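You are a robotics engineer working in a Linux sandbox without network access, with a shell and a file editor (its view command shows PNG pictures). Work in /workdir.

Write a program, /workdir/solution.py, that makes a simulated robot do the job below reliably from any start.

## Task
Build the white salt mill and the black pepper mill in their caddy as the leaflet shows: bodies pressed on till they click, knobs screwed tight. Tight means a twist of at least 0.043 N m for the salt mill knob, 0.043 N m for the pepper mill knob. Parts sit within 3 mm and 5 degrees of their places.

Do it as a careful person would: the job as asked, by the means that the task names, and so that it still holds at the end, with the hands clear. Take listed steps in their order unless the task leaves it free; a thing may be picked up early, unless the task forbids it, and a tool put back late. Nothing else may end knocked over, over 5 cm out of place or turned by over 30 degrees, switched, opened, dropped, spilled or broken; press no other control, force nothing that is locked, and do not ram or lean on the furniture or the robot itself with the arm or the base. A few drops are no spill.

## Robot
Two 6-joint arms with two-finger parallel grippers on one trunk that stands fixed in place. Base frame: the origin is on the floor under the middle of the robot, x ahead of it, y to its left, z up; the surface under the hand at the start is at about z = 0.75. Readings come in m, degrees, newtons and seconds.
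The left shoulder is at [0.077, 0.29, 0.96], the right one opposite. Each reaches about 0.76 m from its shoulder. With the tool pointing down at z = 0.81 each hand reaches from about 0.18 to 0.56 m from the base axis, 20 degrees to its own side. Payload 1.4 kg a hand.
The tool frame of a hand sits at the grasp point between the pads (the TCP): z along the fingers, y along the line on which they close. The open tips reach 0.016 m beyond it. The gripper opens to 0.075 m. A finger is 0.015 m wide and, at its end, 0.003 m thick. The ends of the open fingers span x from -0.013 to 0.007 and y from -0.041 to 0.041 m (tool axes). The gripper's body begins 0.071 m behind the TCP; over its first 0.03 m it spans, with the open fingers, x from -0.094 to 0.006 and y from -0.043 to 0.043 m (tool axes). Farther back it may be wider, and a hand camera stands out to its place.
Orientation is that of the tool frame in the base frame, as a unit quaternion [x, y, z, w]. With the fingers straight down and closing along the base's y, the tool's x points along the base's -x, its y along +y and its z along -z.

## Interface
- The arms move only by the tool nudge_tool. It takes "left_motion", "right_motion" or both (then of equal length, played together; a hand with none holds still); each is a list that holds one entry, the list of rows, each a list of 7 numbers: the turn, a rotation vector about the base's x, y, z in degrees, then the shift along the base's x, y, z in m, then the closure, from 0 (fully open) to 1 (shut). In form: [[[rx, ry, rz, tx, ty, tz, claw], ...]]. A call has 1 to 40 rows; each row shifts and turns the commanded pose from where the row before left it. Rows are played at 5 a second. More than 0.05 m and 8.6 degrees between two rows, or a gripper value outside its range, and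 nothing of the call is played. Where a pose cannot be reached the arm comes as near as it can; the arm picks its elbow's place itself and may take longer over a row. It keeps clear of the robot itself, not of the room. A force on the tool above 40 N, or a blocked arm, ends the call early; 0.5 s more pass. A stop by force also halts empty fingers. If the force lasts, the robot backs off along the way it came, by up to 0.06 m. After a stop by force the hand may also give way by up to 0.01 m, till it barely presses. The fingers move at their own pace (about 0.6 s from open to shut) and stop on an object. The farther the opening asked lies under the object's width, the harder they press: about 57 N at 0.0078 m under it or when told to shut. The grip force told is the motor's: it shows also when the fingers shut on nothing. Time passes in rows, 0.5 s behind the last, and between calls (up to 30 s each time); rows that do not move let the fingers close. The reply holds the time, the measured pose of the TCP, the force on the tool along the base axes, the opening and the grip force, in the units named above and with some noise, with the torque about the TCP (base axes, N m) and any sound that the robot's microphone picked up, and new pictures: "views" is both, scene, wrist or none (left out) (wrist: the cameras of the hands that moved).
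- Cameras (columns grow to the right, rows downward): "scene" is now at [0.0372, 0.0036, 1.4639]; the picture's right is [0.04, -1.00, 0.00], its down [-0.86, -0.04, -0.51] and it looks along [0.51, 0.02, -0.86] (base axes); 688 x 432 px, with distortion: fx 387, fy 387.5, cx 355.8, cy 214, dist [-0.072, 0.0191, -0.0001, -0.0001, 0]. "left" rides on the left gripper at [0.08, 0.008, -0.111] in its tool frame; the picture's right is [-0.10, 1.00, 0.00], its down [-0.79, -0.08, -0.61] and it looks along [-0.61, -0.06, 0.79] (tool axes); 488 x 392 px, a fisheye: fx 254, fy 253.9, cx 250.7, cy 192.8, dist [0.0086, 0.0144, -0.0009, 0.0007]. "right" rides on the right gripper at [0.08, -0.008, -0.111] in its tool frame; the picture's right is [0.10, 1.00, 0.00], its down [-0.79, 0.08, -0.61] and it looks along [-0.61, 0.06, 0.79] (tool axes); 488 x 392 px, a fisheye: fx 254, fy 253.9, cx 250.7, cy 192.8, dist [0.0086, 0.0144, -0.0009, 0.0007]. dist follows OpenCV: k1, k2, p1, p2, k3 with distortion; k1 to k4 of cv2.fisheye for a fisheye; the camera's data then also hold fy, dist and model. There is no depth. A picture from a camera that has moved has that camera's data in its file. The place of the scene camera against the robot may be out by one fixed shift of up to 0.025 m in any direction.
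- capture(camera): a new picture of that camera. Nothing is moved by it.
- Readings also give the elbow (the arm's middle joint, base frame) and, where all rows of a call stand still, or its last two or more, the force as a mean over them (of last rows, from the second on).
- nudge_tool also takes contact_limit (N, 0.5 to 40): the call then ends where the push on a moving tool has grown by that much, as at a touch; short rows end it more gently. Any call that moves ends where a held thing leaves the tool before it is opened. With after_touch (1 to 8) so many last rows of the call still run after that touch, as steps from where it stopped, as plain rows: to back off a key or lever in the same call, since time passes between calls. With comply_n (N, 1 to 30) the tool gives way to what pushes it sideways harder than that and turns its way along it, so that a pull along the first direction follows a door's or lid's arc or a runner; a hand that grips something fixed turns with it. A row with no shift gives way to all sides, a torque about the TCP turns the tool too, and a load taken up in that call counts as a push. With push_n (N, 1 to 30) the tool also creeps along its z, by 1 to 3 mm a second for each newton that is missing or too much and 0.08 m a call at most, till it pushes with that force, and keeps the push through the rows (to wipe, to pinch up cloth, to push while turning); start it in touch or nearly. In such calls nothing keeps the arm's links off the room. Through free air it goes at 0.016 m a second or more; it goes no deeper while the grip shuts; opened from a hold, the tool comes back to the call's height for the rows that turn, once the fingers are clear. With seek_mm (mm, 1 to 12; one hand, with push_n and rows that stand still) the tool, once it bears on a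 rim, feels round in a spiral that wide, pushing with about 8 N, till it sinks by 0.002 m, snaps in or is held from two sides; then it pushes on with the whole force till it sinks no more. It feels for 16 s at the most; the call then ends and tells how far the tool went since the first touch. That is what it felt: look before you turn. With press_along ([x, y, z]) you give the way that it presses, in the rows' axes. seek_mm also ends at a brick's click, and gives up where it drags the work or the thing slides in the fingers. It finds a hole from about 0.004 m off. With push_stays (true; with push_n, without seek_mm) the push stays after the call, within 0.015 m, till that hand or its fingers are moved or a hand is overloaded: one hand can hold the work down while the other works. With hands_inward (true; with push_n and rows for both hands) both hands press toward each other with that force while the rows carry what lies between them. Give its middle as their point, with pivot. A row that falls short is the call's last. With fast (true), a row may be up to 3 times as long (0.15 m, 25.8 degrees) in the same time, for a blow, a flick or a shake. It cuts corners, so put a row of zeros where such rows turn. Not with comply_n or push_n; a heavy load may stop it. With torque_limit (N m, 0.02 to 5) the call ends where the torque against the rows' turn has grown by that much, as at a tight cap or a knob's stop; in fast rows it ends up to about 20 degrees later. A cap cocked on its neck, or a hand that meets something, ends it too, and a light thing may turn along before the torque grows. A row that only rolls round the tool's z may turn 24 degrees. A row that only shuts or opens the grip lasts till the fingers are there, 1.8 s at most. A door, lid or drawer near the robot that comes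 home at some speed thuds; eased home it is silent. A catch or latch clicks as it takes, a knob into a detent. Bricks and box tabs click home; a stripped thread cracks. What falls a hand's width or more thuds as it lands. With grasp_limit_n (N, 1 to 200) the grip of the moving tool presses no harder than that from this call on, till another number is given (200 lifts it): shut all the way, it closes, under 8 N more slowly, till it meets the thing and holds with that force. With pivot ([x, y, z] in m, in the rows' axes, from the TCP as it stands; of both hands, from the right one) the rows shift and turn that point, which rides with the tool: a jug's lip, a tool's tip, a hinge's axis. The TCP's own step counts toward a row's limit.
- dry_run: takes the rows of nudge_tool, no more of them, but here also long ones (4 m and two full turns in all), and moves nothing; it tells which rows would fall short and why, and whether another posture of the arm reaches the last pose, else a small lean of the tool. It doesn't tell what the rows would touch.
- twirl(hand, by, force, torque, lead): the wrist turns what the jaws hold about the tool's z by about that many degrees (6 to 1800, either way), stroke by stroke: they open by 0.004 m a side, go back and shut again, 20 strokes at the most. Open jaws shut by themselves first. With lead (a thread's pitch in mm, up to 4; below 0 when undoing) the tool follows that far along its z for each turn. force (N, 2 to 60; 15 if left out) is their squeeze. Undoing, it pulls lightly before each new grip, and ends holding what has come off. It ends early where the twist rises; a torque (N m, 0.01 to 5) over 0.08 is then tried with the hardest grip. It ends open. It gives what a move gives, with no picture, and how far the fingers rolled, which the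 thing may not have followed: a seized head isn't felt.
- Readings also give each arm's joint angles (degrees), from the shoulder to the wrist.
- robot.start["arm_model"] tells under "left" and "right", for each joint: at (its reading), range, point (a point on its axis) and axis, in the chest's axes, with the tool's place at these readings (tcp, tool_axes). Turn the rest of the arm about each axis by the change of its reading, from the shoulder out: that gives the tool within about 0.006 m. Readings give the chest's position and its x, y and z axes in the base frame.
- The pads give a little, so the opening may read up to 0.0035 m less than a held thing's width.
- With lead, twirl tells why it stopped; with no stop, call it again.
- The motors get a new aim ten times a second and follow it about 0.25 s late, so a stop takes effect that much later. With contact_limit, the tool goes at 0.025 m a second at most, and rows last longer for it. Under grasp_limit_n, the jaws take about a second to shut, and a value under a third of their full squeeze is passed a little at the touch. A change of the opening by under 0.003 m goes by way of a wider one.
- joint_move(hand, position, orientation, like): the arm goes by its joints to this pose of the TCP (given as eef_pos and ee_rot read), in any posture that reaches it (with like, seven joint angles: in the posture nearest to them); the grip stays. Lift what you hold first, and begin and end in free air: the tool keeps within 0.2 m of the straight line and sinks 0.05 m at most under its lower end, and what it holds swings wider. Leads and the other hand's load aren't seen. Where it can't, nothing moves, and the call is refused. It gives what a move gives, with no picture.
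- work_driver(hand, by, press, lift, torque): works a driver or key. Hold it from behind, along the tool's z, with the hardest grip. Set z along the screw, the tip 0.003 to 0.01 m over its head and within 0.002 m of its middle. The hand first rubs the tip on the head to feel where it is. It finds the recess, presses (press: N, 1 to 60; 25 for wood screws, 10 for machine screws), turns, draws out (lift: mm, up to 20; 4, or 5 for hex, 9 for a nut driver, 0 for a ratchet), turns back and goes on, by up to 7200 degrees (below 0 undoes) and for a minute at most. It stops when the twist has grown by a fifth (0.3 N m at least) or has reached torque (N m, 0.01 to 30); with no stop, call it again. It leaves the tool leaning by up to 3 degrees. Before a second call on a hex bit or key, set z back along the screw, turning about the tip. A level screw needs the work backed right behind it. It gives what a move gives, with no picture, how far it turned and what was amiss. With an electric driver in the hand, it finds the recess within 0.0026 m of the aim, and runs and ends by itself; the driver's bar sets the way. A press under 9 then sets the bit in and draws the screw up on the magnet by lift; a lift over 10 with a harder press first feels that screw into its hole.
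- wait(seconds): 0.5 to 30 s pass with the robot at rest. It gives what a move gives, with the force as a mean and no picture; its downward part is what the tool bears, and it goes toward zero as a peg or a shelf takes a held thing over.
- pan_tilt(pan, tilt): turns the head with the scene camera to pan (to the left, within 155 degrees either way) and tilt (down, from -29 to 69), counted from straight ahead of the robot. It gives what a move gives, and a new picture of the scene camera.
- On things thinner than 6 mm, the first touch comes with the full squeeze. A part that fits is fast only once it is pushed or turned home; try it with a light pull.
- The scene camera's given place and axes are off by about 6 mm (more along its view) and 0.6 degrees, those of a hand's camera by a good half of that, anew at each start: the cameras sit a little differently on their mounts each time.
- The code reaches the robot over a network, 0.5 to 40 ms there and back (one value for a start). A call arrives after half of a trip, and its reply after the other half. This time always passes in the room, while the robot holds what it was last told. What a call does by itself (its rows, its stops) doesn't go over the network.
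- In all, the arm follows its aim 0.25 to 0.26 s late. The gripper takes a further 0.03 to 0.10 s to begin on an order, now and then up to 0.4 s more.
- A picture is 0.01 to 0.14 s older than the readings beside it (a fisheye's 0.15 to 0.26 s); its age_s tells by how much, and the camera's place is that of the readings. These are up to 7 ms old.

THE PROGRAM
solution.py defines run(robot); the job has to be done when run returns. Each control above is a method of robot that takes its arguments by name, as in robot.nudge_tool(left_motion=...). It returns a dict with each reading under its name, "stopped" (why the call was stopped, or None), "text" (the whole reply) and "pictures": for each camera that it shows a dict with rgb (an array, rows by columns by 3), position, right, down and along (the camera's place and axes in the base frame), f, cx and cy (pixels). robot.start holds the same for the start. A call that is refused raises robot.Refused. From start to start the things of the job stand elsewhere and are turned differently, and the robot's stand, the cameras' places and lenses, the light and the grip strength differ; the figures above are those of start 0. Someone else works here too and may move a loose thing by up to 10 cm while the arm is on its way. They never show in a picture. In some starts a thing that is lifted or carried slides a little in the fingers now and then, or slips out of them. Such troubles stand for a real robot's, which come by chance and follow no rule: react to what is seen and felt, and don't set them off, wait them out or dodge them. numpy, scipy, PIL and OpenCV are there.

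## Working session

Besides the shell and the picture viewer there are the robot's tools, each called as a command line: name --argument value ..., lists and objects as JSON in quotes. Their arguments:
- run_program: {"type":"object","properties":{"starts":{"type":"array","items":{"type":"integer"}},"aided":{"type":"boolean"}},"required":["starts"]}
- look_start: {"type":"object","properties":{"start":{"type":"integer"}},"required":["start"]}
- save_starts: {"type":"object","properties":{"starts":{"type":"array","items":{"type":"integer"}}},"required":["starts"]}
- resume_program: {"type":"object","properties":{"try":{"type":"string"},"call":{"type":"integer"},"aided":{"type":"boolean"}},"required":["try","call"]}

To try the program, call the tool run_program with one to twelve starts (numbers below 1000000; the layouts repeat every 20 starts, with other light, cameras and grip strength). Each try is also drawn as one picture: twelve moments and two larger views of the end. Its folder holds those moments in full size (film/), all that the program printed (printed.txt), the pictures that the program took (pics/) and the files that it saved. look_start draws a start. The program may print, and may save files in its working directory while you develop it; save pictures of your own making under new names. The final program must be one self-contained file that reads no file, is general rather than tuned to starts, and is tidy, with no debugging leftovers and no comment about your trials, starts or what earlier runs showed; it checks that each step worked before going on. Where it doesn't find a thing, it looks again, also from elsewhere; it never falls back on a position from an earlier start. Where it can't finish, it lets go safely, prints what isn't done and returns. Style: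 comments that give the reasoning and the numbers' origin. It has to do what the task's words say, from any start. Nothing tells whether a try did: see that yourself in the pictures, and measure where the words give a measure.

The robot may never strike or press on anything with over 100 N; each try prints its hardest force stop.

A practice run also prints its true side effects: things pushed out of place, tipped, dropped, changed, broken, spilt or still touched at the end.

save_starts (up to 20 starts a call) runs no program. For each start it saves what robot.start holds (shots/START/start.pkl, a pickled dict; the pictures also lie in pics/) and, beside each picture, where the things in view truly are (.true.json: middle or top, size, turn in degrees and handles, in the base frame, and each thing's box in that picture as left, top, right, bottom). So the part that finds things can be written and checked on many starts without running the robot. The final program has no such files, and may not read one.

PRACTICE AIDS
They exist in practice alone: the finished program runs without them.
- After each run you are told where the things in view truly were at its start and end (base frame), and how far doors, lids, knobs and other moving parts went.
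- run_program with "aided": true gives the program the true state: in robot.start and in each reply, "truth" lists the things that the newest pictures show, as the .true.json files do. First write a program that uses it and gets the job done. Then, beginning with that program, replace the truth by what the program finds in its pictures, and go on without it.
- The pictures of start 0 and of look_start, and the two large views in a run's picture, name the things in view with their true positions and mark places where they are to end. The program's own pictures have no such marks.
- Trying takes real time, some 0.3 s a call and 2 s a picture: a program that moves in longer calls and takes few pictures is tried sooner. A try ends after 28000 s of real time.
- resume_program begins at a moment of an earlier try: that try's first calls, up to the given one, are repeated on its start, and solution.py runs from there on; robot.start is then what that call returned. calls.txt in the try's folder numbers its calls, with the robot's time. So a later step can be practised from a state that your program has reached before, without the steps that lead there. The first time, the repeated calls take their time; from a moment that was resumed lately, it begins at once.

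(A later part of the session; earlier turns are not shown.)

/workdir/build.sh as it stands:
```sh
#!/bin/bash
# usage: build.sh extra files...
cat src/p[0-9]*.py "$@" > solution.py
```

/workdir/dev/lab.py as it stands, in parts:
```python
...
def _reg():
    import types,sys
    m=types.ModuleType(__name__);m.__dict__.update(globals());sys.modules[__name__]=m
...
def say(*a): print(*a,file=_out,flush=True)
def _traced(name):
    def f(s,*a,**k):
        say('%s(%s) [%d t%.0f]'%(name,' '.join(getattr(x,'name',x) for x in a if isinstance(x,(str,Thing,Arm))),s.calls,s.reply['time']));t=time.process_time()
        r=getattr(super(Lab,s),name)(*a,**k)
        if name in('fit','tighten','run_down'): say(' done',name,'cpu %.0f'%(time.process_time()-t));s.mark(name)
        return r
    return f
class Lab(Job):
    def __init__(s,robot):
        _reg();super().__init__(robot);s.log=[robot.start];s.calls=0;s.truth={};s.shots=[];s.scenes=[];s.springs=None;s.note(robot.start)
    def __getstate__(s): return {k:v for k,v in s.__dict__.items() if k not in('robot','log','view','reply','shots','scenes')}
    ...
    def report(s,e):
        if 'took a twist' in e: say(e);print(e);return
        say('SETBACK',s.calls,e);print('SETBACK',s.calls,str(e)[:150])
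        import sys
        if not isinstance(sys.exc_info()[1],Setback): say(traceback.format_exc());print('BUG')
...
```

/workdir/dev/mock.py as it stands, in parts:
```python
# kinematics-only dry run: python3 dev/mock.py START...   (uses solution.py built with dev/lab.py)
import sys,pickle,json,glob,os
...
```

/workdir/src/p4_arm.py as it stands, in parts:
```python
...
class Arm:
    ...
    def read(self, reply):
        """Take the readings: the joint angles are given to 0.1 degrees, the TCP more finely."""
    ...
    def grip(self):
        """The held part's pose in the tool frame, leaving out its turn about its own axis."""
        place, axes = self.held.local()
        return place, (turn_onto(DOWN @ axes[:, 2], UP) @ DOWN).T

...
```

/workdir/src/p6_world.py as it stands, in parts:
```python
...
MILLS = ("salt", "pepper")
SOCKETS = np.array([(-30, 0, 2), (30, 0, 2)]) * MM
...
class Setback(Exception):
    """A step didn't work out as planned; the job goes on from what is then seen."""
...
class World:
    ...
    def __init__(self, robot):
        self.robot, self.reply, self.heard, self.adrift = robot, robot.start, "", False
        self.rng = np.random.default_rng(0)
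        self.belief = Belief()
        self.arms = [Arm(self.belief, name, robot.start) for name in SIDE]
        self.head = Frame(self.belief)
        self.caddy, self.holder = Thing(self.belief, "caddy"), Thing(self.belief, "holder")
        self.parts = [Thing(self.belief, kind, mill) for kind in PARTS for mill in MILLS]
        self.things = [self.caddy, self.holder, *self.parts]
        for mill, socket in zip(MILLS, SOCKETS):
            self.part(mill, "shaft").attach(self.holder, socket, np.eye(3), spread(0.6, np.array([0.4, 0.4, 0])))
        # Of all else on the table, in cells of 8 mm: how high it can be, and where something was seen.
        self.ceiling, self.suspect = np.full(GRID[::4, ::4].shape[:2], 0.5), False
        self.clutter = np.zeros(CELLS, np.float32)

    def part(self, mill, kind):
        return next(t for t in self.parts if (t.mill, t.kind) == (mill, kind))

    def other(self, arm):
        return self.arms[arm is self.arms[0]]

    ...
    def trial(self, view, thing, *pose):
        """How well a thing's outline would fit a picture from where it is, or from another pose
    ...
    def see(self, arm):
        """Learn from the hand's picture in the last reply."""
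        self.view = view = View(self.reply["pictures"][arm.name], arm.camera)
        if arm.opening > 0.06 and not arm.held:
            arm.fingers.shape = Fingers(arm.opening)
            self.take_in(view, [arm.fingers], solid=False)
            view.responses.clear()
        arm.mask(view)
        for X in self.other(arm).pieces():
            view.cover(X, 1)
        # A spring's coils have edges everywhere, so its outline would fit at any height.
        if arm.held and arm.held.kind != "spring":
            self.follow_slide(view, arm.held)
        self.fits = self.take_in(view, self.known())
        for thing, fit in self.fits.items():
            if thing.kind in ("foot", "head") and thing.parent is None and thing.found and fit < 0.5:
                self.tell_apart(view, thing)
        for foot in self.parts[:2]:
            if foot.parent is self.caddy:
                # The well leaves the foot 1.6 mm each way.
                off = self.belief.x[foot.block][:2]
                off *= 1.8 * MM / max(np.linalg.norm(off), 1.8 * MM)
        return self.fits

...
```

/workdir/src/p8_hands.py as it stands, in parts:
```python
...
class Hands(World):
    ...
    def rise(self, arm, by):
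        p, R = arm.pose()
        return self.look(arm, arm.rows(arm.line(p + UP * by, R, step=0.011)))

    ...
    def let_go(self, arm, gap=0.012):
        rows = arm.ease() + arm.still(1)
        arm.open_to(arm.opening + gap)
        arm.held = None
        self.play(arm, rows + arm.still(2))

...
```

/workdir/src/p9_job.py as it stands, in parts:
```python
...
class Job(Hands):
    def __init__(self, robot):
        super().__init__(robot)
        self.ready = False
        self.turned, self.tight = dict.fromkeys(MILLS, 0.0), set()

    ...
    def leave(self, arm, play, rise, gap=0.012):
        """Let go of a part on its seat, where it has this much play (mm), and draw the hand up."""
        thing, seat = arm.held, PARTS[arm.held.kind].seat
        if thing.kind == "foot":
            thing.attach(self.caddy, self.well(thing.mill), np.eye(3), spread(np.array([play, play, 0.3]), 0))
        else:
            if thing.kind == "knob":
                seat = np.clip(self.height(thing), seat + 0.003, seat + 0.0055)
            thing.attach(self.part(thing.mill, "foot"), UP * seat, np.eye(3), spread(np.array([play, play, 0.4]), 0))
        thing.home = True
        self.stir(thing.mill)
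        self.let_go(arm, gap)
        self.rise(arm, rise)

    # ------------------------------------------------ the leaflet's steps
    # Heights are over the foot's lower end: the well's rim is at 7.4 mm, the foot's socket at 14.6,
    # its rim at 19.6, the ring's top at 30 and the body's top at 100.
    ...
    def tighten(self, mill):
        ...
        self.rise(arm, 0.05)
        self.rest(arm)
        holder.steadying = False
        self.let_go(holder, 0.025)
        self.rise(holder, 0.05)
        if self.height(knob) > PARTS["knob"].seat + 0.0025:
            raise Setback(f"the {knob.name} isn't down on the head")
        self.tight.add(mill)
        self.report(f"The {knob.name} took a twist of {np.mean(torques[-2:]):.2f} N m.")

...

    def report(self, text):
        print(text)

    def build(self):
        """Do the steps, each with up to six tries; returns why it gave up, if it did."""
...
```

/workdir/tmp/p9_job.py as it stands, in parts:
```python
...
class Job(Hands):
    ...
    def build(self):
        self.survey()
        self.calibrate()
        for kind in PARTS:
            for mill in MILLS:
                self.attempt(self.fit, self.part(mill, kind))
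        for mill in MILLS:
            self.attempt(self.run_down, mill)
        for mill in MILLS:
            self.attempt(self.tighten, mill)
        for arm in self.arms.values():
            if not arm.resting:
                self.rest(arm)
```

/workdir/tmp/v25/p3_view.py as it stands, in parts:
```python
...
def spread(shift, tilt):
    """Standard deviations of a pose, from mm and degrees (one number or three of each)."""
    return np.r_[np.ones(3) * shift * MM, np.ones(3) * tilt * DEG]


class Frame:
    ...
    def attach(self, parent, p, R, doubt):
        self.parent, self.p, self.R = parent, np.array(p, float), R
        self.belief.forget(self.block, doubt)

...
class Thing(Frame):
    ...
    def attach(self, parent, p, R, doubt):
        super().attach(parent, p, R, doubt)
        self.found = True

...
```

```bash
cd /workdir && python3 - <<'E'
s=open('src/p1_kin.py').read()
s='''"""Build the salt mill and the pepper mill in their caddy.

The leaflet's order is kept, each step for both mills: feet, shafts, rings, springs, bodies,
heads and knobs.

The parts fit with about 1 mm of play, while the fingertips lie several millimetres and degrees
from where the motors read them. So nothing is done by the readings alone. One Kalman filter
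holds the errors of both arms, the seats of the cameras and the poses of all things; each picture
of a hand's camera corrects it by the outlines of the parts in view, the held one included.
Things are found, and found again when they have been moved or dropped, by their colour against
the wood.

Each step is checked: a grip by its width, a fit by the depth that the part is seen to reach, a
body by its click, a knob by its height and the twist that it takes. A step that fails is tried
again after a new look, with another grip.

Units are metres, radians and newtons unless stated; poses are in the base frame.
"""
'''+s
open('src/p1_kin.py','w').write(s)
s=open('src/p6_world.py').read()
s=s.replace('''        for mill, socket in zip(MILLS, SOCKETS):
            self.part(mill, "shaft").attach(self.holder, socket, np.eye(3), spread(0.6, np.array([0.4, 0.4, 0])))
''','''        for mill in MILLS:
            self.part(mill, "shaft").attach(*self.socket(mill))
''')
s=s.replace('''    def other(self, arm):''','''    def socket(self, mill):
        """A shaft's pose in its holder, as for attach."""
        return self.holder, SOCKETS[MILLS.index(mill)], np.eye(3), spread(0.6, np.array([0.4, 0.4, 0]))

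    def other(self, arm):''')
s=s.replace('''        for foot in self.parts[:2]:
            if foot.parent is self.caddy:
''','''        for mill in MILLS:
            foot, shaft = self.part(mill, "foot"), self.part(mill, "shaft")
            # A shaft that has slipped out may have dropped back into its holder.
            if self.holder.found and not shaft.found and self.trial(view, shaft, *self.socket(mill)) > 0.55:
                shaft.attach(*self.socket(mill))
            if foot.parent is self.caddy:
''')
open('src/p6_world.py','w').write(s)
s=open('src/p9_job.py').read()
s=s.replace('''        self.let_go(arm, gap)
        self.rise(arm, rise)
''','''        self.let_go(arm, gap)
        if self.rise(arm, rise).get(thing, 1) < 0.3:
            thing.home = thing.found = False
            raise Setback(f"the {thing.name} isn't seen in its place")
''')
s=s.replace('''    def report(self, text):
        print(text)

''','').replace('self.report(','print(')
open('src/p9_job.py','w').write(s)
s=open('dev/lab.py').read()
s=s.replace("def _traced(name):","""import builtins
_LAB=[None]
def print(*a,**k):
    if not k and _LAB[0] and str(a[0]).startswith(('Trying','The ')): _LAB[0].report(a[0])
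    else: builtins.print(*a,**k)
def _traced(name):""").replace("_reg();super().__init__(robot);","_reg();super().__init__(robot);_LAB[0]=s;").replace("say(e);print(e);return","say(e);builtins.print(e);return")
open('dev/lab.py','w').write(s)
E
cat dev/mock.py | cut -c1-220 | head -70
```

```text
# kinematics-only dry run: python3 dev/mock.py START...   (uses solution.py built with dev/lab.py)
import sys,pickle,json,glob,os
src=open('/workdir/solution.py').read();os.makedirs('/tmp/mock',exist_ok=True);os.chdir('/tmp/mock');exec(compile(src,'/workdir/solution.py','exec'))
class Mock:
    class Refused(Exception): pass
    def __init__(s,st):
        s.A=pickle.load(open(glob.glob(f'/workdir/runs/02[12]_start{st}/all.pkl')[0],'rb'));s.start=s.A[0];s.k=0;s.t=0;s.width=0;s.live=False
    def go_live(s):
        s.live=True;r=s.A[s.k]
        s.pose={h:[np.array(r[h+'_eef_pos']),Rotation.from_quat(r[h+'_ee_rot']).as_matrix()] for h in SIDE};s.w={h:.075 for h in SIDE}
    def reply(s):
        if not s.live: s.k+=1;return s.A[s.k]
        r=dict(stopped=None,text='heard: snap',time=round(s.t,1),pictures={})
        for h,(p,R) in s.pose.items():
            q=inverse(SIDE[h],p,R);assert leeway(q)>-6*DEG,('reach',h,p,q/DEG)
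            a=q/DEG*[-SIDE[h],1,1,1,SIDE[h],SIDE[h]]+[0,0,90,90,90,0]
            r.update({h+'_eef_pos':p,h+'_ee_rot':Rotation.from_matrix(R).as_quat(),h+'_joint angles':np.insert(a,2,0),h+'_grip_width':s.w[h],h+'_grasp_force':60*(s.w[h]==s.width),h+'_force':[0,0,0],h+'_moment':[0,0,.1*(s
        return r
    def nudge_tool(s,left_motion=None,right_motion=None,pivot=None,**k):
        for h,m in(('left',left_motion),('right',right_motion)):
            if m:
                assert 1<=len(m[0])<=40;s.t+=.5+.2*len(m[0])
                for row in m[0]:
                    assert np.linalg.norm(row[:3])<=8.6 and np.linalg.norm(row[3:6])<=.05 and 0<=row[6]<=1
                    s.pose[h][0]=s.pose[h][0]+row[3:6];s.pose[h][1]=turn(np.array(row[:3])*DEG)@s.pose[h][1]
                    if any(row[:6]) or row[6]<1 or 'grasp_limit_n' in k: s.w[h]=.075*(1-row[6]) if row[6]<1 else s.width
        return s.reply()
    def __getattr__(s,n): return lambda **k:s.reply()
class M(Lab):
    def see(s,a):
        if not s.robot.live: return World.see(s,a)
        s.fits={};return {}
    def check(s,*a,**k):
        if not s.robot.live: super().check(*a,**k)
    def overview(s):
        if not s.robot.live: super().overview()
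    def shut(s,a,t,*x,**k): s.robot.width=PARTS[t.kind].width;super().shut(a,t,*x,**k)
    def mark(s,n): say('MARK',n,s.calls,s.reply['time'])
    def yaws(s,m): return ''
    def note(s,r): pass
    def fetch(s,t,put):
        pick=s.table_stand(t,t.pose()[0]).table(s.arms,t.kind);c=best_grip(pick,put);s.costs.append('%s%s:%.1f'%(t.mill[0],t.kind[:2],c[0]))
        return super().fetch(t,put)
    def put_down(s,*a): s.costs.append('DOWN');super().put_down(*a)
    def start_strokes(s,arm,knob,stroke): s.costs.append('%s%d'%(arm.name[0].upper(),stroke[2]*7.5));super().start_strokes(arm,knob,stroke)
def one(st):
    global _out
    _out=open(f'log{st}.txt','w');R=Mock(st);s=M(R);s.costs=[];t0=time.process_time()
    s.call('x');s.call('x');s.overview()
    looks=''
    for a in s.arms:
        for place,heading,lean in LOOKOUTS:
            p=np.array(place)*[1,a.side,1];x,y,_=p-shoulder(a.side);q=a.posture_for(p,attitude(np.arctan2(y,x)+heading*a.side*DEG,lean*DEG))
            looks+='R' if not a.leeway(q)>0 else '.' if route(a,q,s.room()) is not None else 'X'
        looks+=' '
    f=f'state{st}.pkl'
    if os.path.exists(f) and '-f' not in sys.argv:
        s=pickle.load(open(f,'rb'));s.robot=R;s.log=[];s.shots=[];s.scenes=[];R.k=len(R.A)-1;s.reply=R.A[-1]
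        for t in s.things: t.shape=SHAPES[t.kind]
    else:
        while R.k<len(R.A)-1:
            r=s.call('x')
            for a in s.arms:
                if a.name in r.get('pictures',{}): s.check(s.see(a),always=True)
        _reg();pickle.dump(s,open(f,'wb'))
    R.go_live();s.ready=True
    for a in s.arms: a.aim=a.read_pose;a.FRICTION=a.BY_LOAD=a.HANG=np.zeros(6);a.resting=False
    try: s.build();s.finish()
    except Exception: print(traceback.format_exc())
    print(st,looks,s.calls,'t%.0f cpu%.0f'%(R.t,time.process_time()-t0),' '.join(s.costs),[x[0] for x in s.left_to_do()][:1],flush=True)
```

```bash
cd /workdir && sed -i "s/s=pickle.load(open(f,'rb'));s.robot=R;/s=pickle.load(open(f,'rb'));_LAB[0]=s;[setattr(a,'barred',[]) for a in s.arms];s.robot=R;/" dev/mock.py && ./build.sh dev/lab.py && export OMP_NUM_THREADS=1 && (timeout 560 python3 dev/mock.py 100 101 102 103 104 105 106 107 108 109 > tmp/m1.txt 2>&1 & timeout 560 python3 dev/mock.py 110 111 112 113 114 115 116 117 118 119 > tmp/m2.txt 2>&1; wait); cat tmp/m1.txt tmp/m2.txt | cut -c1-260
```

```text
The salt knob took a twist of 0.10 N m.
The pepper knob took a twist of 0.10 N m.
100 ......... .........  471 t1069 cpu89 sfo:0.0 pfo:0.0 ssh:0.2 psh:0.2 sri:0.5 pri:0.8 ssp:0.7 psp:1.2 sbo:0.1 pbo:0.1 she:0.1 phe:0.2 skn:0.1 pkn:0.1 R120 R142 R37 L45 []
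The salt knob took a twist of 0.10 N m.
The pepper knob took a twist of 0.10 N m.
101 ......... ...XX....  427 t965 cpu88 sfo:0.0 pfo:0.0 ssh:0.4 psh:0.0 sri:0.6 pri:0.7 ssp:0.4 psp:0.5 sbo:0.2 pbo:0.0 she:0.4 phe:0.3 skn:0.2 pkn:0.0 R180 R180 R52 R45 []
The salt knob took a twist of 0.10 N m.
The pepper knob took a twist of 0.10 N m.
102 ......... .........  452 t1022 cpu83 sfo:0.5 pfo:0.0 ssh:0.2 psh:0.3 sri:0.7 pri:0.4 ssp:0.8 psp:1.1 sbo:0.2 pbo:0.1 she:0.2 phe:0.4 skn:0.1 pkn:0.0 R142 R150 R45 L37 []
The salt knob took a twist of 0.10 N m.
The pepper knob took a twist of 0.10 N m.
103 ......... .........  465 t1020 cpu97 sfo:inf DOWN pfo:0.0 ssh:0.5 psh:0.0 sri:inf DOWN pri:0.7 ssp:0.8 psp:2.0 sbo:0.2 pbo:0.1 she:0.3 phe:0.1 skn:0.4 pkn:0.4 R135 R157 R30 R45 []
The salt knob took a twist of 0.10 N m.
The pepper knob took a twist of 0.10 N m.
104 ......... .........  435 t968 cpu65 sfo:0.2 pfo:0.0 ssh:0.2 psh:0.1 sri:2.1 pri:0.9 ssp:1.6 psp:0.6 sbo:0.1 pbo:0.1 she:0.7 phe:0.2 skn:0.0 pkn:0.0 R150 R180 R52 L37 []
The salt knob took a twist of 0.10 N m.
The pepper knob took a twist of 0.10 N m.
105 ......... .........  450 t979 cpu68 sfo:0.1 pfo:0.0 ssh:0.3 psh:0.5 sri:0.8 pri:2.1 ssp:1.1 psp:1.6 sbo:0.1 pbo:0.7 she:0.2 phe:0.6 skn:0.1 pkn:0.1 R150 R135 R52 R45 []
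The salt knob took a twist of 0.10 N m.
The pepper knob took a twist of 0.10 N m.
110 ......... .........  423 t969 cpu89 sfo:0.8 pfo:0.0 ssh:0.4 psh:0.3 sri:0.7 pri:0.4 ssp:0.5 psp:2.0 sbo:0.1 pbo:0.1 she:0.2 phe:0.7 skn:0.1 pkn:0.0 R180 R180 R45 L30 []
The salt knob took a twist of 0.10 N m.
The pepper knob took a twist of 0.10 N m.
111 ......... .........  436 t974 cpu81 sfo:0.0 pfo:0.0 ssh:0.3 psh:0.2 sri:2.8 pri:0.9 ssp:0.5 psp:0.8 sbo:0.1 pbo:0.0 she:0.4 phe:0.2 skn:0.9 pkn:0.0 R142 R180 R52 R52 []
The salt knob took a twist of 0.10 N m.
The pepper knob took a twist of 0.10 N m.
112 ......... .........  467 t1064 cpu82 sfo:0.2 pfo:0.1 ssh:0.2 psh:0.2 sri:0.6 pri:0.7 ssp:0.6 psp:0.6 sbo:0.1 pbo:0.1 she:0.1 phe:0.2 skn:0.0 pkn:0.1 R127 R142 R37 L45 []
The salt knob took a twist of 0.10 N m.
The pepper knob took a twist of 0.10 N m.
113 ......... .........  454 t1029 cpu74 sfo:0.0 pfo:0.1 ssh:0.3 psh:0.4 sri:0.5 pri:2.1 ssp:1.0 psp:1.6 sbo:0.1 pbo:0.5 she:0.3 phe:1.6 skn:0.0 pkn:0.1 L142 L142 L15 L52 []
The salt knob took a twist of 0.10 N m.
The pepper knob took a twist of 0.10 N m.
114 ...XX.... .........  436 t965 cpu75 sfo:0.5 pfo:0.2 ssh:0.3 psh:0.3 sri:0.6 pri:2.7 ssp:0.5 psp:1.7 sbo:0.0 pbo:0.2 she:0.2 phe:0.4 skn:0.0 pkn:0.0 L180 L142 L52 L45 []
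The salt knob took a twist of 0.10 N m.
The pepper knob took a twist of 0.10 N m.
115 ......... .........  424 t969 cpu67 sfo:0.0 pfo:0.0 ssh:0.2 psh:0.3 sri:1.8 pri:0.8 ssp:0.5 psp:2.0 sbo:0.0 pbo:0.1 she:0.1 phe:1.1 skn:0.0 pkn:0.0 L180 L180 L37 R37 []
The salt knob took a twist of 0.10 N m.
The pepper knob took a twist of 0.10 N m.
116 ......... .........  458 t1041 cpu77 sfo:0.0 pfo:0.2 ssh:0.3 psh:0.2 sri:0.6 pri:1.9 ssp:0.8 psp:0.7 sbo:0.1 pbo:0.3 she:0.3 phe:2.2 skn:2.2 pkn:0.1 L142 L135 R30 L45 []
```

```bash
cd /workdir && export OMP_NUM_THREADS=1 && (timeout 560 python3 dev/mock.py 106 107 108 109 > tmp/m1.txt 2>&1 & timeout 560 python3 dev/mock.py 117 118 119 > tmp/m2.txt 2>&1; wait); cat tmp/m1.txt tmp/m2.txt | grep -v "took a twist" | cut -c1-260
```

```text
106 ......... .........  435 t969 cpu88 sfo:0.3 pfo:0.1 ssh:0.4 psh:0.5 sri:0.6 pri:2.2 ssp:0.6 psp:0.8 sbo:0.2 pbo:0.3 she:0.1 phe:1.1 skn:0.0 pkn:0.3 L180 L150 L45 L52 []
107 ....X.... .........  448 t1001 cpu86 sfo:0.0 pfo:0.2 ssh:0.3 psh:0.2 sri:0.6 pri:0.5 ssp:0.7 psp:0.4 sbo:0.1 pbo:0.1 she:0.2 phe:0.2 skn:0.1 pkn:0.0 R135 L180 L45 R37 []
108 ......... .........  470 t1021 cpu79 sfo:0.3 pfo:0.1 ssh:0.3 psh:0.3 sri:2.1 pri:1.0 ssp:0.6 psp:1.6 sbo:0.2 pbo:0.7 she:inf DOWN phe:0.7 skn:0.2 pkn:0.3 R142 R127 R52 R37 []
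109 ......... .........  432 t970 cpu68 sfo:0.0 pfo:0.0 ssh:0.4 psh:0.2 sri:0.5 pri:1.9 ssp:0.7 psp:1.2 sbo:0.0 pbo:0.1 she:0.1 phe:0.1 skn:0.3 pkn:0.0 R180 R165 R37 L37 []
117 ......... ....X....  423 t950 cpu92 sfo:0.0 pfo:0.4 ssh:0.2 psh:0.1 sri:1.7 pri:2.1 ssp:0.5 psp:1.0 sbo:0.0 pbo:0.4 she:0.4 phe:0.2 skn:0.0 pkn:0.1 L180 L180 L52 L45 []
118 ......... .........  452 t1026 cpu95 sfo:inf DOWN pfo:0.0 ssh:0.3 psh:0.0 sri:inf DOWN pri:0.6 ssp:1.7 psp:0.4 sbo:0.2 pbo:0.5 she:1.4 phe:0.1 skn:0.4 pkn:0.0 R142 R180 R45 R45 []
119 ......... .........  474 t1061 cpu69 sfo:0.0 pfo:0.2 ssh:0.3 psh:0.4 sri:0.6 pri:1.6 ssp:1.7 psp:1.3 sbo:0.2 pbo:0.3 she:0.7 phe:1.0 skn:0.1 pkn:0.2 L135 L120 R30 L37 []
```

```bash
cd /workdir && ./build.sh && python3 -c "
import ast,sys
src=open('solution.py').read();ast.parse(src);import solution
print(len(src.splitlines()),max(map(len,src.splitlines())))" && grep -n "open(\|pickle\|truth" solution.py; mkdir -p tmp/v29 && cp src/*.py solution.py tmp/v29/; rm -rf __pycache__
```

```text
2019 132
```

run_program --starts '[160,161,162,163,164,165,166,167,168,169,170,171]'

```text
start 160: the program ran to its end; ended at 1564 s after 641 calls; force stops 0; side effects: none; picture: runs/029_start160/film.png
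truly, at the start (base frame, m): mill caddy middle [0.483, 0.021, 0.759], turned -98.0 degrees; salt mill foot middle [0.351, 0.375, 0.759], turned 117.0 degrees; salt grinder shaft middle [0.602, 0.116, 0.819], turned -85.0 degrees; salt grinder ring middle [0.374, 0.208, 0.757], turned 6.0 degrees; mill spring middle [0.466, 0.304, 0.758], turned -174.0 degrees; salt mill head middle [0.481, 0.175, 0.767], turned 67.0 degrees; pepper mill foot middle [0.404, -0.304, 0.759], turned -149.0 degrees; pepper grinder shaft middle [0.608, 0.056, 0.819], turned -85.0 degrees; pepper grinder ring middle [0.493, -0.243, 0.757], turned -154.0 degrees; mill spring middle [0.559, -0.175, 0.758], turned 142.0 degrees; pepper mill head middle [0.27, -0.086, 0.767], turned 156.0 degrees; salt mill body middle [0.324, 0.127, 0.794], turned -173.0 degrees; salt mill knob middle [0.503, 0.381, 0.758], turned -170.0 degrees; pepper mill body middle [0.57, -0.123, 0.794], turned 95.0 degrees; pepper mill knob middle [0.483, -0.131, 0.758], turned 139.0 degrees; juicer jug middle [0.504, -0.523, 0.78], turned -174.0 degrees
truly, at the end (base frame, m): mill caddy middle [0.483, 0.021, 0.759], turned -98.0 degrees; salt mill foot middle [0.493, 0.063, 0.77], turned 62.0 degrees; salt mill head middle [0.493, 0.063, 0.872], turned 146.0 degrees; pepper mill foot middle [0.481, -0.022, 0.77], turned -122.0 degrees; pepper mill head middle [0.482, -0.022, 0.872], turned -162.0 degrees; salt mill body middle [0.493, 0.063, 0.817], turned 171.0 degrees; salt mill knob middle [0.493, 0.063, 0.898], turned -93.0 degrees; pepper mill body middle [0.481, -0.022, 0.817], turned 91.0 degrees; pepper mill knob middle [0.482, -0.022, 0.898], turned 170.0 degrees; juicer jug middle [0.504, -0.523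, 0.78], turned -174.0 degrees; pulp sweep middle [0.572, -0.406, 0.757], turned -40.0 degrees
The salt knob took a twist of 0.08 N m.
The pepper knob took a twist of 0.12 N m.
Both mills are built, and their knobs are tight.

start 161: the program ran to its end; ended at 1329 s after 509 calls; force stops 0; side effects: none; picture: runs/029_start161/film.png
truly, at the start (base frame, m): mill caddy middle [0.34, -0.107, 0.759], turned 167.0 degrees; salt mill foot middle [0.49, -0.027, 0.759], turned -98.0 degrees; salt grinder shaft middle [0.601, -0.163, 0.819], turned -107.0 degrees; salt grinder ring middle [0.37, 0.253, 0.757], turned -171.0 degrees; mill spring middle [0.383, -0.014, 0.758], turned -125.0 degrees; salt mill head middle [0.593, 0.054, 0.767], turned 131.0 degrees; pepper mill foot middle [0.363, -0.42, 0.759], turned -158.0 degrees; pepper grinder shaft middle [0.583, -0.22, 0.819], turned -107.0 degrees; pepper grinder ring middle [0.57, -0.051, 0.757], turned 27.0 degrees; mill spring middle [0.389, -0.212, 0.758], turned -160.0 degrees; pepper mill head middle [0.484, -0.355, 0.767], turned 155.0 degrees; salt mill body middle [0.475, 0.333, 0.794], turned -19.0 degrees; salt mill knob middle [0.66, 0.179, 0.758], turned -106.0 degrees; pepper mill body middle [0.486, -0.267, 0.794], turned -77.0 degrees; pepper mill knob middle [0.56, -0.397, 0.758], turned 15.0 degrees; shaft holder middle [0.592, -0.192, 0.756], turned -107.0 degrees
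truly, at the end (base frame, m): mill caddy middle [0.34, -0.107, 0.759], turned 167.0 degrees; salt mill foot middle [0.381, -0.121, 0.77], turned -117.0 degrees; salt mill head middle [0.38, -0.121, 0.872], turned 133.0 degrees; pepper mill foot middle [0.297, -0.102, 0.77], turned -136.0 degrees; pepper mill head middle [0.297, -0.102, 0.872], turned -133.0 degrees; salt mill body middle [0.381, -0.121, 0.817], turned -81.0 degrees; salt mill knob middle [0.38, -0.121, 0.898], turned -152.0 degrees; pepper mill body middle [0.297, -0.102, 0.817], turned -31.0 degrees; pepper mill knob middle [0.297, -0.102, 0.898], turned 34.0 degrees
The salt knob took a twist of 0.12 N m.
The pepper knob took a twist of 0.09 N m.
Both mills are built, and their knobs are tight.

start 162: the program ran to its end; ended at 799 s after 270 calls; force stops 0; side effects: none; picture: runs/029_start162/film.png
truly, at the start (base frame, m): mill caddy middle [0.493, -0.043, 0.759], turned -92.0 degrees; salt mill foot middle [0.535, 0.314, 0.759], turned -156.0 degrees; salt grinder shaft middle [0.609, 0.099, 0.819], turned -77.0 degrees; salt grinder ring middle [0.372, 0.391, 0.757], turned 4.0 degrees; mill spring middle [0.485, 0.14, 0.758], turned 82.0 degrees; salt mill head middle [0.328, 0.1, 0.767], turned -28.0 degrees; pepper mill foot middle [0.487, -0.236, 0.759], turned 139.0 degrees; pepper grinder shaft middle [0.622, 0.04, 0.819], turned -77.0 degrees; pepper grinder ring middle [0.407, -0.339, 0.757], turned 103.0 degrees; mill spring middle [0.649, -0.3, 0.758], turned 44.0 degrees; pepper mill head middle [0.649, -0.104, 0.767], turned 175.0 degrees; salt mill body middle [0.447, 0.319, 0.794], turned 58.0 degrees; salt mill knob middle [0.564, 0.231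, 0.758], turned -11.0 degrees; pepper mill body middle [0.337, -0.002, 0.794], turned -5.0 degrees; pepper mill knob middle [0.387, -0.131, 0.758], turned -97.0 degrees; pulp sweep middle [0.572, -0.406, 0.757], turned -40.0 degrees
truly, at the end (base frame, m): mill caddy middle [0.493, -0.043, 0.759], turned -92.0 degrees; salt mill foot middle [0.499, 0.0, 0.77], turned 136.0 degrees; salt grinder shaft middle [0.498, 0.0, 0.832], turned -84.0 degrees; mill spring middle [0.493, -0.086, 0.797], turned 52.0 degrees; salt mill head middle [0.324, 0.106, 0.767], turned -29.0 degrees; pepper mill foot middle [0.494, -0.086, 0.77], turned -176.0 degrees; pepper grinder shaft middle [0.494, -0.086, 0.832], turned -57.0 degrees; pepper grinder ring middle [0.494, -0.086, 0.783], turned -3.0 degrees; pepper mill head middle [0.649, -0.104, 0.767], turned 175.0 degrees; salt mill body middle [0.499, 0.0, 0.817], turned 20.0 degrees; salt mill knob middle [0.564, 0.231, 0.758], turned -11.0 degrees; pepper mill body middle [0.348, 0.069, 0.775], turned -40.0 degrees; pepper mill knob middle [0.387, -0.131, 0.758], turned -97.0 degrees; juicer jug middle [0.504, -0.523, 0.78], turned -174.0 degrees; pulp sweep middle [0.572, -0.406, 0.757], turned -40.0 degrees
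Trying to fit the pepper body: something near the pepper body has been moved.
Trying to fit the pepper body: the pepper body slipped out of the fingers.
Trying to fit the pepper body: something near the pepper body has been moved.
Trying to fit the pepper body: something near the pepper body has been moved.
Trying to fit the pepper body: the pepper body is nowhere to be seen.
Trying to fit the pepper body: the fingers didn't close on the pepper body.
Not done: fit the pepper body; fit the salt head; fit the pepper head; fit the salt knob; fit the pepper knob; screw down the salt knob; screw down the pepper knob; tighten the salt knob; tighten the pepper knob.

start 163: the program ran to its end; ended at 1515 s after 581 calls; force stops 0; side effects: none; picture: runs/029_start163/film.png
truly, at the start (base frame, m): mill caddy middle [0.554, -0.242, 0.759], turned -169.0 degrees; salt mill foot middle [0.557, 0.29, 0.759], turned 177.0 degrees; salt grinder shaft middle [0.488, -0.001, 0.819], turned -96.0 degrees; salt grinder ring middle [0.611, 0.177, 0.757], turned 111.0 degrees; mill spring middle [0.598, 0.08, 0.758], turned -75.0 degrees; salt mill head middle [0.372, 0.019, 0.767], turned 129.0 degrees; pepper mill foot middle [0.309, -0.132, 0.759], turned -108.0 degrees; pepper grinder shaft middle [0.482, -0.061, 0.819], turned -96.0 degrees; pepper grinder ring middle [0.395, -0.253, 0.757], turned -98.0 degrees; mill spring middle [0.507, -0.158, 0.758], turned -58.0 degrees; pepper mill head middle [0.407, 0.132, 0.767], turned 76.0 degrees; salt mill body middle [0.392, -0.08, 0.794], turned 176.0 degrees; salt mill knob middle [0.523, 0.161, 0.758], turned -135.0 degrees; pepper mill body middle [0.475, -0.371, 0.794], turned 23.0 degrees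; pepper mill knob middle [0.562, -0.332, 0.758], turned -13.0 degrees; shaft holder middle [0.485, -0.031, 0.756], turned -96.0 degrees
truly, at the end (base frame, m): mill caddy middle [0.554, -0.242, 0.759], turned -169.0 degrees; salt mill foot middle [0.597, -0.238, 0.77], turned 61.0 degrees; salt mill head middle [0.598, -0.238, 0.872], turned 157.0 degrees; pepper mill foot middle [0.513, -0.254, 0.77], turned -146.0 degrees; pepper mill head middle [0.512, -0.254, 0.872], turned 114.0 degrees; salt mill body middle [0.597, -0.238, 0.817], turned 137.0 degrees; salt mill knob middle [0.598, -0.238, 0.898], turned -126.0 degrees; pepper mill body middle [0.513, -0.254, 0.817], turned 22.0 degrees; pepper mill knob middle [0.512, -0.254, 0.898], turned 38.0 degrees
Trying to fit the pepper spring: something near the pepper spring has been moved.
The salt knob took a twist of 0.11 N m.
The pepper knob took a twist of 0.16 N m.
Both mills are built, and their knobs are tight.

start 164: the program ran to its end; ended at 1377 s after 549 calls; force stops 0; side effects: none; picture: runs/029_start164/film.png
truly, at the start (base frame, m): mill caddy middle [0.356, -0.012, 0.759], turned 177.0 degrees; salt mill foot middle [0.504, 0.216, 0.759], turned 128.0 degrees; salt grinder shaft middle [0.525, 0.117, 0.819], turned -87.0 degrees; salt grinder ring middle [0.695, 0.359, 0.757], turned -3.0 degrees; mill spring middle [0.425, 0.165, 0.758], turned 1.0 degrees; salt mill head middle [0.615, 0.033, 0.767], turned 9.0 degrees; pepper mill foot middle [0.384, -0.246, 0.759], turned -7.0 degrees; pepper grinder shaft middle [0.528, 0.057, 0.819], turned -87.0 degrees; pepper grinder ring middle [0.587, -0.246, 0.757], turned -12.0 degrees; mill spring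 middle [0.703, -0.303, 0.758], turned -147.0 degrees; pepper mill head middle [0.531, -0.154, 0.767], turned 16.0 degrees; salt mill body middle [0.516, 0.319, 0.794], turned -105.0 degrees; salt mill knob middle [0.405, 0.124, 0.758], turned -29.0 degrees; pepper mill body middle [0.53, -0.034, 0.794], turned 167.0 degrees; pepper mill knob middle [0.502, -0.241, 0.758], turned 51.0 degrees; juicer jug middle [0.504, -0.523, 0.78], turned -174.0 degrees
truly, at the end (base frame, m): mill caddy middle [0.356, -0.012, 0.759], turned 177.0 degrees; salt mill foot middle [0.399, -0.017, 0.77], turned 14.0 degrees; salt mill head middle [0.399, -0.016, 0.872], turned 81.0 degrees; pepper mill foot middle [0.313, -0.014, 0.77], turned -5.0 degrees; pepper mill head middle [0.313, -0.015, 0.872], turned 43.0 degrees; salt mill body middle [0.399, -0.017, 0.817], turned -158.0 degrees; salt mill knob middle [0.399, -0.016, 0.898], turned -11.0 degrees; pepper mill body middle [0.313, -0.014, 0.817], turned 162.0 degrees; pepper mill knob middle [0.313, -0.015, 0.898], turned 82.0 degrees; juicer jug middle [0.504, -0.523, 0.78], turned -174.0 degrees
The salt knob took a twist of 0.09 N m.
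The pepper knob took a twist of 0.11 N m.
Both mills are built, and their knobs are tight.

start 165: the program ran to its end; ended at 1418 s after 551 calls; force stops 0; side effects: none; picture: runs/029_start165/film.png
truly, at the start (base frame, m): mill caddy middle [0.488, -0.098, 0.759], turned -3.0 degrees; salt mill foot middle [0.577, 0.204, 0.759], turned -87.0 degrees; salt grinder shaft middle [0.648, 0.073, 0.819], turned -78.0 degrees; salt grinder ring middle [0.335, 0.251, 0.757], turned -48.0 degrees; mill spring middle [0.502, 0.104, 0.758], turned -36.0 degrees; salt mill head middle [0.533, 0.046, 0.767], turned 30.0 degrees; pepper mill foot middle [0.535, -0.277, 0.759], turned -101.0 degrees; pepper grinder shaft middle [0.66, 0.014, 0.819], turned -78.0 degrees; pepper grinder ring middle [0.577, -0.184, 0.757], turned 103.0 degrees; mill spring middle [0.627, -0.199, 0.758], turned -126.0 degrees; pepper mill head middle [0.305, -0.201, 0.767], turned -164.0 degrees; salt mill body middle [0.377, 0.039, 0.794], turned 107.0 degrees; salt mill knob middle [0.326, 0.159, 0.758], turned 30.0 degrees; pepper mill body middle [0.734, -0.287, 0.794], turned -25.0 degrees; pepper mill knob middle [0.407, -0.323, 0.758], turned -172.0 degrees; juicer jug middle [0.554, -0.573, 0.78], turned -174.0 degrees
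truly, at the end (base frame, m): mill caddy middle [0.488, -0.098, 0.759], turned -3.0 degrees; salt mill foot middle [0.445, -0.091, 0.77], turned -120.0 degrees; salt mill head middle [0.445, -0.091, 0.872], turned 45.0 degrees; pepper mill foot middle [0.532, -0.096, 0.77], turned -92.0 degrees; pepper mill head middle [0.531, -0.095, 0.872], turned -95.0 degrees; salt mill body middle [0.445, -0.091, 0.817], turned 78.0 degrees; salt mill knob middle [0.445, -0.091, 0.898], turned 22.0 degrees; pepper mill body middle [0.532, -0.096, 0.817], turned 41.0 degrees; pepper mill knob middle [0.531, -0.095, 0.898], turned -103.0 degrees
The salt knob took a twist of 0.12 N m.
The pepper knob took a twist of 0.12 N m.
Both mills are built, and their knobs are tight.

start 166: the program ran to its end; ended at 1493 s after 586 calls; force stops 0; side effects: none; picture: runs/029_start166/film.png
truly, at the start (base frame, m): mill caddy middle [0.434, 0.102, 0.759], turned 0.0 degrees; salt mill foot middle [0.678, 0.198, 0.759], turned -154.0 degrees; salt grinder shaft middle [0.663, 0.083, 0.819], turned -80.0 degrees; salt grinder ring middle [0.588, 0.284, 0.757], turned -179.0 degrees; mill spring middle [0.559, 0.188, 0.758], turned -167.0 degrees; salt mill head middle [0.457, 0.292, 0.767], turned -74.0 degrees; pepper mill foot middle [0.495, -0.215, 0.759], turned 32.0 degrees; pepper grinder shaft middle [0.674, 0.024, 0.819], turned -80.0 degrees; pepper grinder ring middle [0.637, -0.061, 0.757], turned -35.0 degrees; mill spring middle [0.435, -0.11, 0.758], turned 160.0 degrees; pepper mill head middle [0.664, -0.186, 0.767], turned 143.0 degrees; salt mill body middle [0.633, 0.395, 0.794], turned -63.0 degrees; salt mill knob middle [0.485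, 0.378, 0.758], turned -129.0 degrees; pepper mill body middle [0.543, -0.062, 0.794], turned -97.0 degrees; pepper mill knob middle [0.52, 0.027, 0.758], turned -62.0 degrees; juicer jug middle [0.554, -0.473, 0.78], turned -174.0 degrees
truly, at the end (base frame, m): mill caddy middle [0.434, 0.102, 0.759], turned 0.0 degrees; salt mill foot middle [0.391, 0.107, 0.77], turned 164.0 degrees; salt mill head middle [0.391, 0.107, 0.872], turned -86.0 degrees; pepper mill foot middle [0.478, 0.106, 0.77], turned 40.0 degrees; pepper mill head middle [0.478, 0.106, 0.872], turned 179.0 degrees; salt mill body middle [0.391, 0.107, 0.817], turned -123.0 degrees; salt mill knob middle [0.391, 0.107, 0.898], turned 180.0 degrees; pepper mill body middle [0.478, 0.106, 0.817], turned -82.0 degrees; pepper mill knob middle [0.478, 0.106, 0.898], turned -81.0 degrees; juicer jug middle [0.554, -0.473, 0.78], turned -174.0 degrees
Trying to fit the salt ring: something near the salt ring has been moved.
The salt knob took a twist of 0.09 N m.
The pepper knob took a twist of 0.15 N m.
Both mills are built, and their knobs are tight.

start 167: the program ran to its end; ended at 1447 s after 590 calls; force stops 0; side effects: none; picture: runs/029_start167/film.png
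truly, at the start (base frame, m): mill caddy middle [0.435, 0.024, 0.759], turned 154.0 degrees; salt mill foot middle [0.365, 0.205, 0.759], turned -130.0 degrees; salt grinder shaft middle [0.611, -0.01, 0.819], turned -88.0 degrees; salt grinder ring middle [0.446, 0.179, 0.757], turned 157.0 degrees; mill spring middle [0.518, 0.161, 0.758], turned 105.0 degrees; salt mill head middle [0.529, 0.394, 0.767], turned 151.0 degrees; pepper mill foot middle [0.643, -0.268, 0.759], turned -56.0 degrees; pepper grinder shaft middle [0.612, -0.07, 0.819], turned -88.0 degrees; pepper grinder ring middle [0.445, -0.133, 0.757], turned 162.0 degrees; mill spring middle [0.322, -0.089, 0.758], turned -82.0 degrees; pepper mill head middle [0.503, -0.23, 0.767], turned -175.0 degrees; salt mill body middle [0.614, 0.177, 0.794], turned 153.0 degrees; salt mill knob middle [0.387, 0.394, 0.758], turned 165.0 degrees; pepper mill body middle [0.587, -0.148, 0.794], turned 1.0 degrees; pepper mill knob middle [0.406, -0.298, 0.758], turned 75.0 degrees; juicer jug middle [0.504, -0.523, 0.78], turned -174.0 degrees
truly, at the end (base frame, m): mill caddy middle [0.435, 0.024, 0.759], turned 154.0 degrees; salt mill foot middle [0.472, 0.001, 0.77], turned -167.0 degrees; salt mill head middle [0.472, 0.001, 0.872], turned 136.0 degrees; pepper mill foot middle [0.395, 0.04, 0.77], turned -27.0 degrees; pepper mill head middle [0.395, 0.04, 0.872], turned -137.0 degrees; salt mill body middle [0.472, 0.001, 0.817], turned 100.0 degrees; salt mill knob middle [0.472, 0.001, 0.898], turned 150.0 degrees; pepper mill body middle [0.395, 0.04, 0.817], turned 16.0 degrees; pepper mill knob middle [0.394, 0.04, 0.898], turned 105.0 degrees; juicer jug middle [0.504, -0.523, 0.78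], turned -174.0 degrees; pulp sweep middle [0.572, -0.406, 0.757], turned -40.0 degrees
The salt knob took a twist of 0.11 N m.
The pepper knob took a twist of 0.08 N m.
Both mills are built, and their knobs are tight.

start 168: the program ran to its end; ended at 1585 s after 655 calls; force stops 0; side effects: none; picture: runs/029_start168/film.png
truly, at the start (base frame, m): mill caddy middle [0.536, -0.157, 0.759], turned -11.0 degrees; salt mill foot middle [0.575, 0.33, 0.759], turned -126.0 degrees; salt grinder shaft middle [0.57, 0.025, 0.819], turned -79.0 degrees; salt grinder ring middle [0.576, 0.202, 0.757], turned -155.0 degrees; mill spring middle [0.358, 0.056, 0.758], turned -174.0 degrees; salt mill head middle [0.643, 0.119, 0.767], turned 172.0 degrees; pepper mill foot middle [0.46, 0.029, 0.759], turned 110.0 degrees; pepper grinder shaft middle [0.582, -0.034, 0.819], turned -79.0 degrees; pepper grinder ring middle [0.413, -0.35, 0.757], turned 2.0 degrees; mill spring middle [0.653, -0.328, 0.758], turned 12.0 degrees; pepper mill head middle [0.554, -0.288, 0.767], turned 146.0 degrees; salt mill body middle [0.357, 0.174, 0.794], turned 19.0 degrees; salt mill knob middle [0.353, 0.234, 0.758], turned 171.0 degrees; pepper mill body middle [0.543, 0.119, 0.794], turned 166.0 degrees; pepper mill knob middle [0.686, -0.274, 0.758], turned 147.0 degrees; juicer jug middle [0.554, -0.573, 0.78], turned -174.0 degrees
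truly, at the end (base frame, m): mill caddy middle [0.536, -0.157, 0.759], turned -11.0 degrees; salt mill foot middle [0.495, -0.145, 0.77], turned 168.0 degrees; salt mill head middle [0.495, -0.145, 0.872], turned -158.0 degrees; pepper mill head middle [0.579, -0.161, 0.872], turned 177.0 degrees; salt mill body middle [0.495, -0.145, 0.817], turned -36.0 degrees; salt mill knob middle [0.495, -0.145, 0.898], turned 150.0 degrees; pepper mill body middle [0.579, -0.161, 0.817], turned -177.0 degrees; pepper mill knob middle [0.579, -0.161, 0.898], turned 178.0 degrees
Trying to fit the pepper ring: something near the pepper ring has been moved.
Trying to screw down the pepper knob: stopped in row 14 (right hand): the held thing left the tool; the commanded pose is now the measured one.
The salt knob took a twist of 0.11 N m.
The pepper knob took a twist of 0.09 N m.
Both mills are built, and their knobs are tight.

start 169: the program ran to its end; ended at 1357 s after 510 calls; force stops 0; side effects: none; picture: runs/029_start169/film.png
truly, at the start (base frame, m): mill caddy middle [0.384, -0.017, 0.759], turned -31.0 degrees; salt mill foot middle [0.403, 0.287, 0.759], turned -108.0 degrees; salt grinder shaft middle [0.624, -0.019, 0.819], turned -97.0 degrees; salt grinder ring middle [0.54, 0.274, 0.757], turned 135.0 degrees; mill spring middle [0.601, 0.071, 0.758], turned 62.0 degrees; salt mill head middle [0.536, 0.148, 0.767], turned 57.0 degrees; pepper mill foot middle [0.336, -0.235, 0.759], turned 64.0 degrees; pepper grinder shaft middle [0.617, -0.078, 0.819], turned -97.0 degrees; pepper grinder ring middle [0.648, -0.225, 0.757], turned -142.0 degrees; mill spring middle [0.579, -0.223, 0.758], turned -93.0 degrees; pepper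 mill head middle [0.459, -0.417, 0.767], turned 17.0 degrees; salt mill body middle [0.418, 0.111, 0.794], turned -158.0 degrees; salt mill knob middle [0.655, 0.074, 0.758], turned -10.0 degrees; pepper mill body middle [0.582, -0.386, 0.794], turned 1.0 degrees; pepper mill knob middle [0.514, -0.079, 0.758], turned 55.0 degrees; shaft holder middle [0.62, -0.048, 0.756], turned -97.0 degrees
truly, at the end (base frame, m): mill caddy middle [0.384, -0.017, 0.759], turned -31.0 degrees; salt mill foot middle [0.349, 0.008, 0.77], turned -172.0 degrees; salt mill head middle [0.349, 0.007, 0.872], turned 31.0 degrees; pepper mill foot middle [0.423, -0.036, 0.77], turned 58.0 degrees; pepper mill head middle [0.424, -0.036, 0.872], turned 144.0 degrees; salt mill body middle [0.349, 0.008, 0.817], turned 170.0 degrees; salt mill knob middle [0.349, 0.007, 0.898], turned -63.0 degrees; pepper mill body middle [0.423, -0.036, 0.817], turned 40.0 degrees; pepper mill knob middle [0.424, -0.036, 0.898], turned 100.0 degrees
The salt knob took a twist of 0.14 N m.
The pepper knob took a twist of 0.09 N m.
Both mills are built, and their knobs are tight.

start 170: the program ran to its end; ended at 1361 s after 513 calls; force stops 0; side effects: none; picture: runs/029_start170/film.png
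truly, at the start (base frame, m): mill caddy middle [0.371, -0.117, 0.759], turned -101.0 degrees; salt mill foot middle [0.656, 0.0, 0.759], turned 146.0 degrees; salt grinder shaft middle [0.655, -0.09, 0.819], turned -77.0 degrees; salt grinder ring middle [0.515, 0.252, 0.757], turned -31.0 degrees; mill spring middle [0.539, 0.139, 0.758], turned 174.0 degrees; salt mill head middle [0.64, 0.187, 0.767], turned 74.0 degrees; pepper mill foot middle [0.45, -0.366, 0.759], turned 105.0 degrees; pepper grinder shaft middle [0.668, -0.149, 0.819], turned -77.0 degrees; pepper grinder ring middle [0.501, -0.091, 0.757], turned 174.0 degrees; mill spring middle [0.51, -0.191, 0.758], turned -66.0 degrees; pepper mill head middle [0.514, -0.517, 0.767], turned 34.0 degrees; salt mill body middle [0.48, 0.004, 0.794], turned 74.0 degrees; salt mill knob middle [0.493, 0.168, 0.758], turned -154.0 degrees; pepper mill body middle [0.586, -0.413, 0.794], turned 82.0 degrees; pepper mill knob middle [0.579, -0.218, 0.758], turned 93.0 degrees
truly, at the end (base frame, m): mill caddy middle [0.371, -0.117, 0.759], turned -101.0 degrees; salt mill foot middle [0.383, -0.076, 0.77], turned 143.0 degrees; salt mill head middle [0.382, -0.076, 0.872], turned 39.0 degrees; pepper mill foot middle [0.366, -0.16, 0.77], turned 138.0 degrees; pepper mill head middle [0.366, -0.161, 0.872], turned 78.0 degrees; salt mill body middle [0.383, -0.076, 0.817], turned 81.0 degrees; salt mill knob middle [0.382, -0.076, 0.898], turned 147.0 degrees; pepper mill body middle [0.366, -0.16, 0.817], turned 104.0 degrees; pepper mill knob middle [0.366, -0.161, 0.898], turned 91.0 degrees
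The salt knob took a twist of 0.13 N m.
The pepper knob took a twist of 0.12 N m.
Both mills are built, and their knobs are tight.

start 171: the program ran to its end; ended at 1451 s after 592 calls; force stops 0; side effects: none; picture: runs/029_start171/film.png
truly, at the start (base frame, m): mill caddy middle [0.435, -0.03, 0.759], turned 172.0 degrees; salt mill foot middle [0.287, 0.044, 0.759], turned -16.0 degrees; salt grinder shaft middle [0.611, -0.062, 0.819], turned -77.0 degrees; salt grinder ring middle [0.592, 0.193, 0.757], turned -172.0 degrees; mill spring middle [0.532, 0.169, 0.758], turned -141.0 degrees; salt mill head middle [0.516, 0.304, 0.767], turned -90.0 degrees; pepper mill foot middle [0.34, -0.276, 0.759], turned -112.0 degrees; pepper grinder shaft middle [0.624, -0.121, 0.819], turned -77.0 degrees; pepper grinder ring middle [0.467, -0.153, 0.757], turned 105.0 degrees; mill spring middle [0.412, -0.165, 0.758], turned -91.0 degrees; pepper mill head middle [0.627, -0.346, 0.767], turned 117.0 degrees; salt mill body middle [0.438, 0.074, 0.794], turned 22.0 degrees; salt mill knob middle [0.638, -0.005, 0.758], turned 105.0 degrees; pepper mill body middle [0.426, -0.386, 0.794], turned 172.0 degrees; pepper mill knob middle [0.564, -0.242, 0.758], turned -29.0 degrees; shaft holder middle [0.617, -0.092, 0.756], turned -77.0 degrees
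truly, at the end (base frame, m): mill caddy middle [0.435, -0.03, 0.759], turned 172.0 degrees; salt mill foot middle [0.476, -0.04, 0.77], turned -65.0 degrees; salt mill head middle [0.476, -0.039, 0.872], turned -93.0 degrees; pepper mill foot middle [0.391, -0.028, 0.77], turned -120.0 degrees; pepper mill head middle [0.391, -0.029, 0.872], turned 113.0 degrees; salt mill body middle [0.476, -0.04, 0.817], turned -11.0 degrees; salt mill knob middle [0.476, -0.039, 0.898], turned 94.0 degrees; pepper mill body middle [0.391, -0.028, 0.817], turned -150.0 degrees; pepper mill knob middle [0.391, -0.029, 0.898], turned -25.0 degrees
Trying to fit the pepper foot: something near the pepper foot has been moved.
The salt knob took a twist of 0.10 N m.
The pepper knob took a twist of 0.12 N m.
Both mills are built, and their knobs are tight.
```

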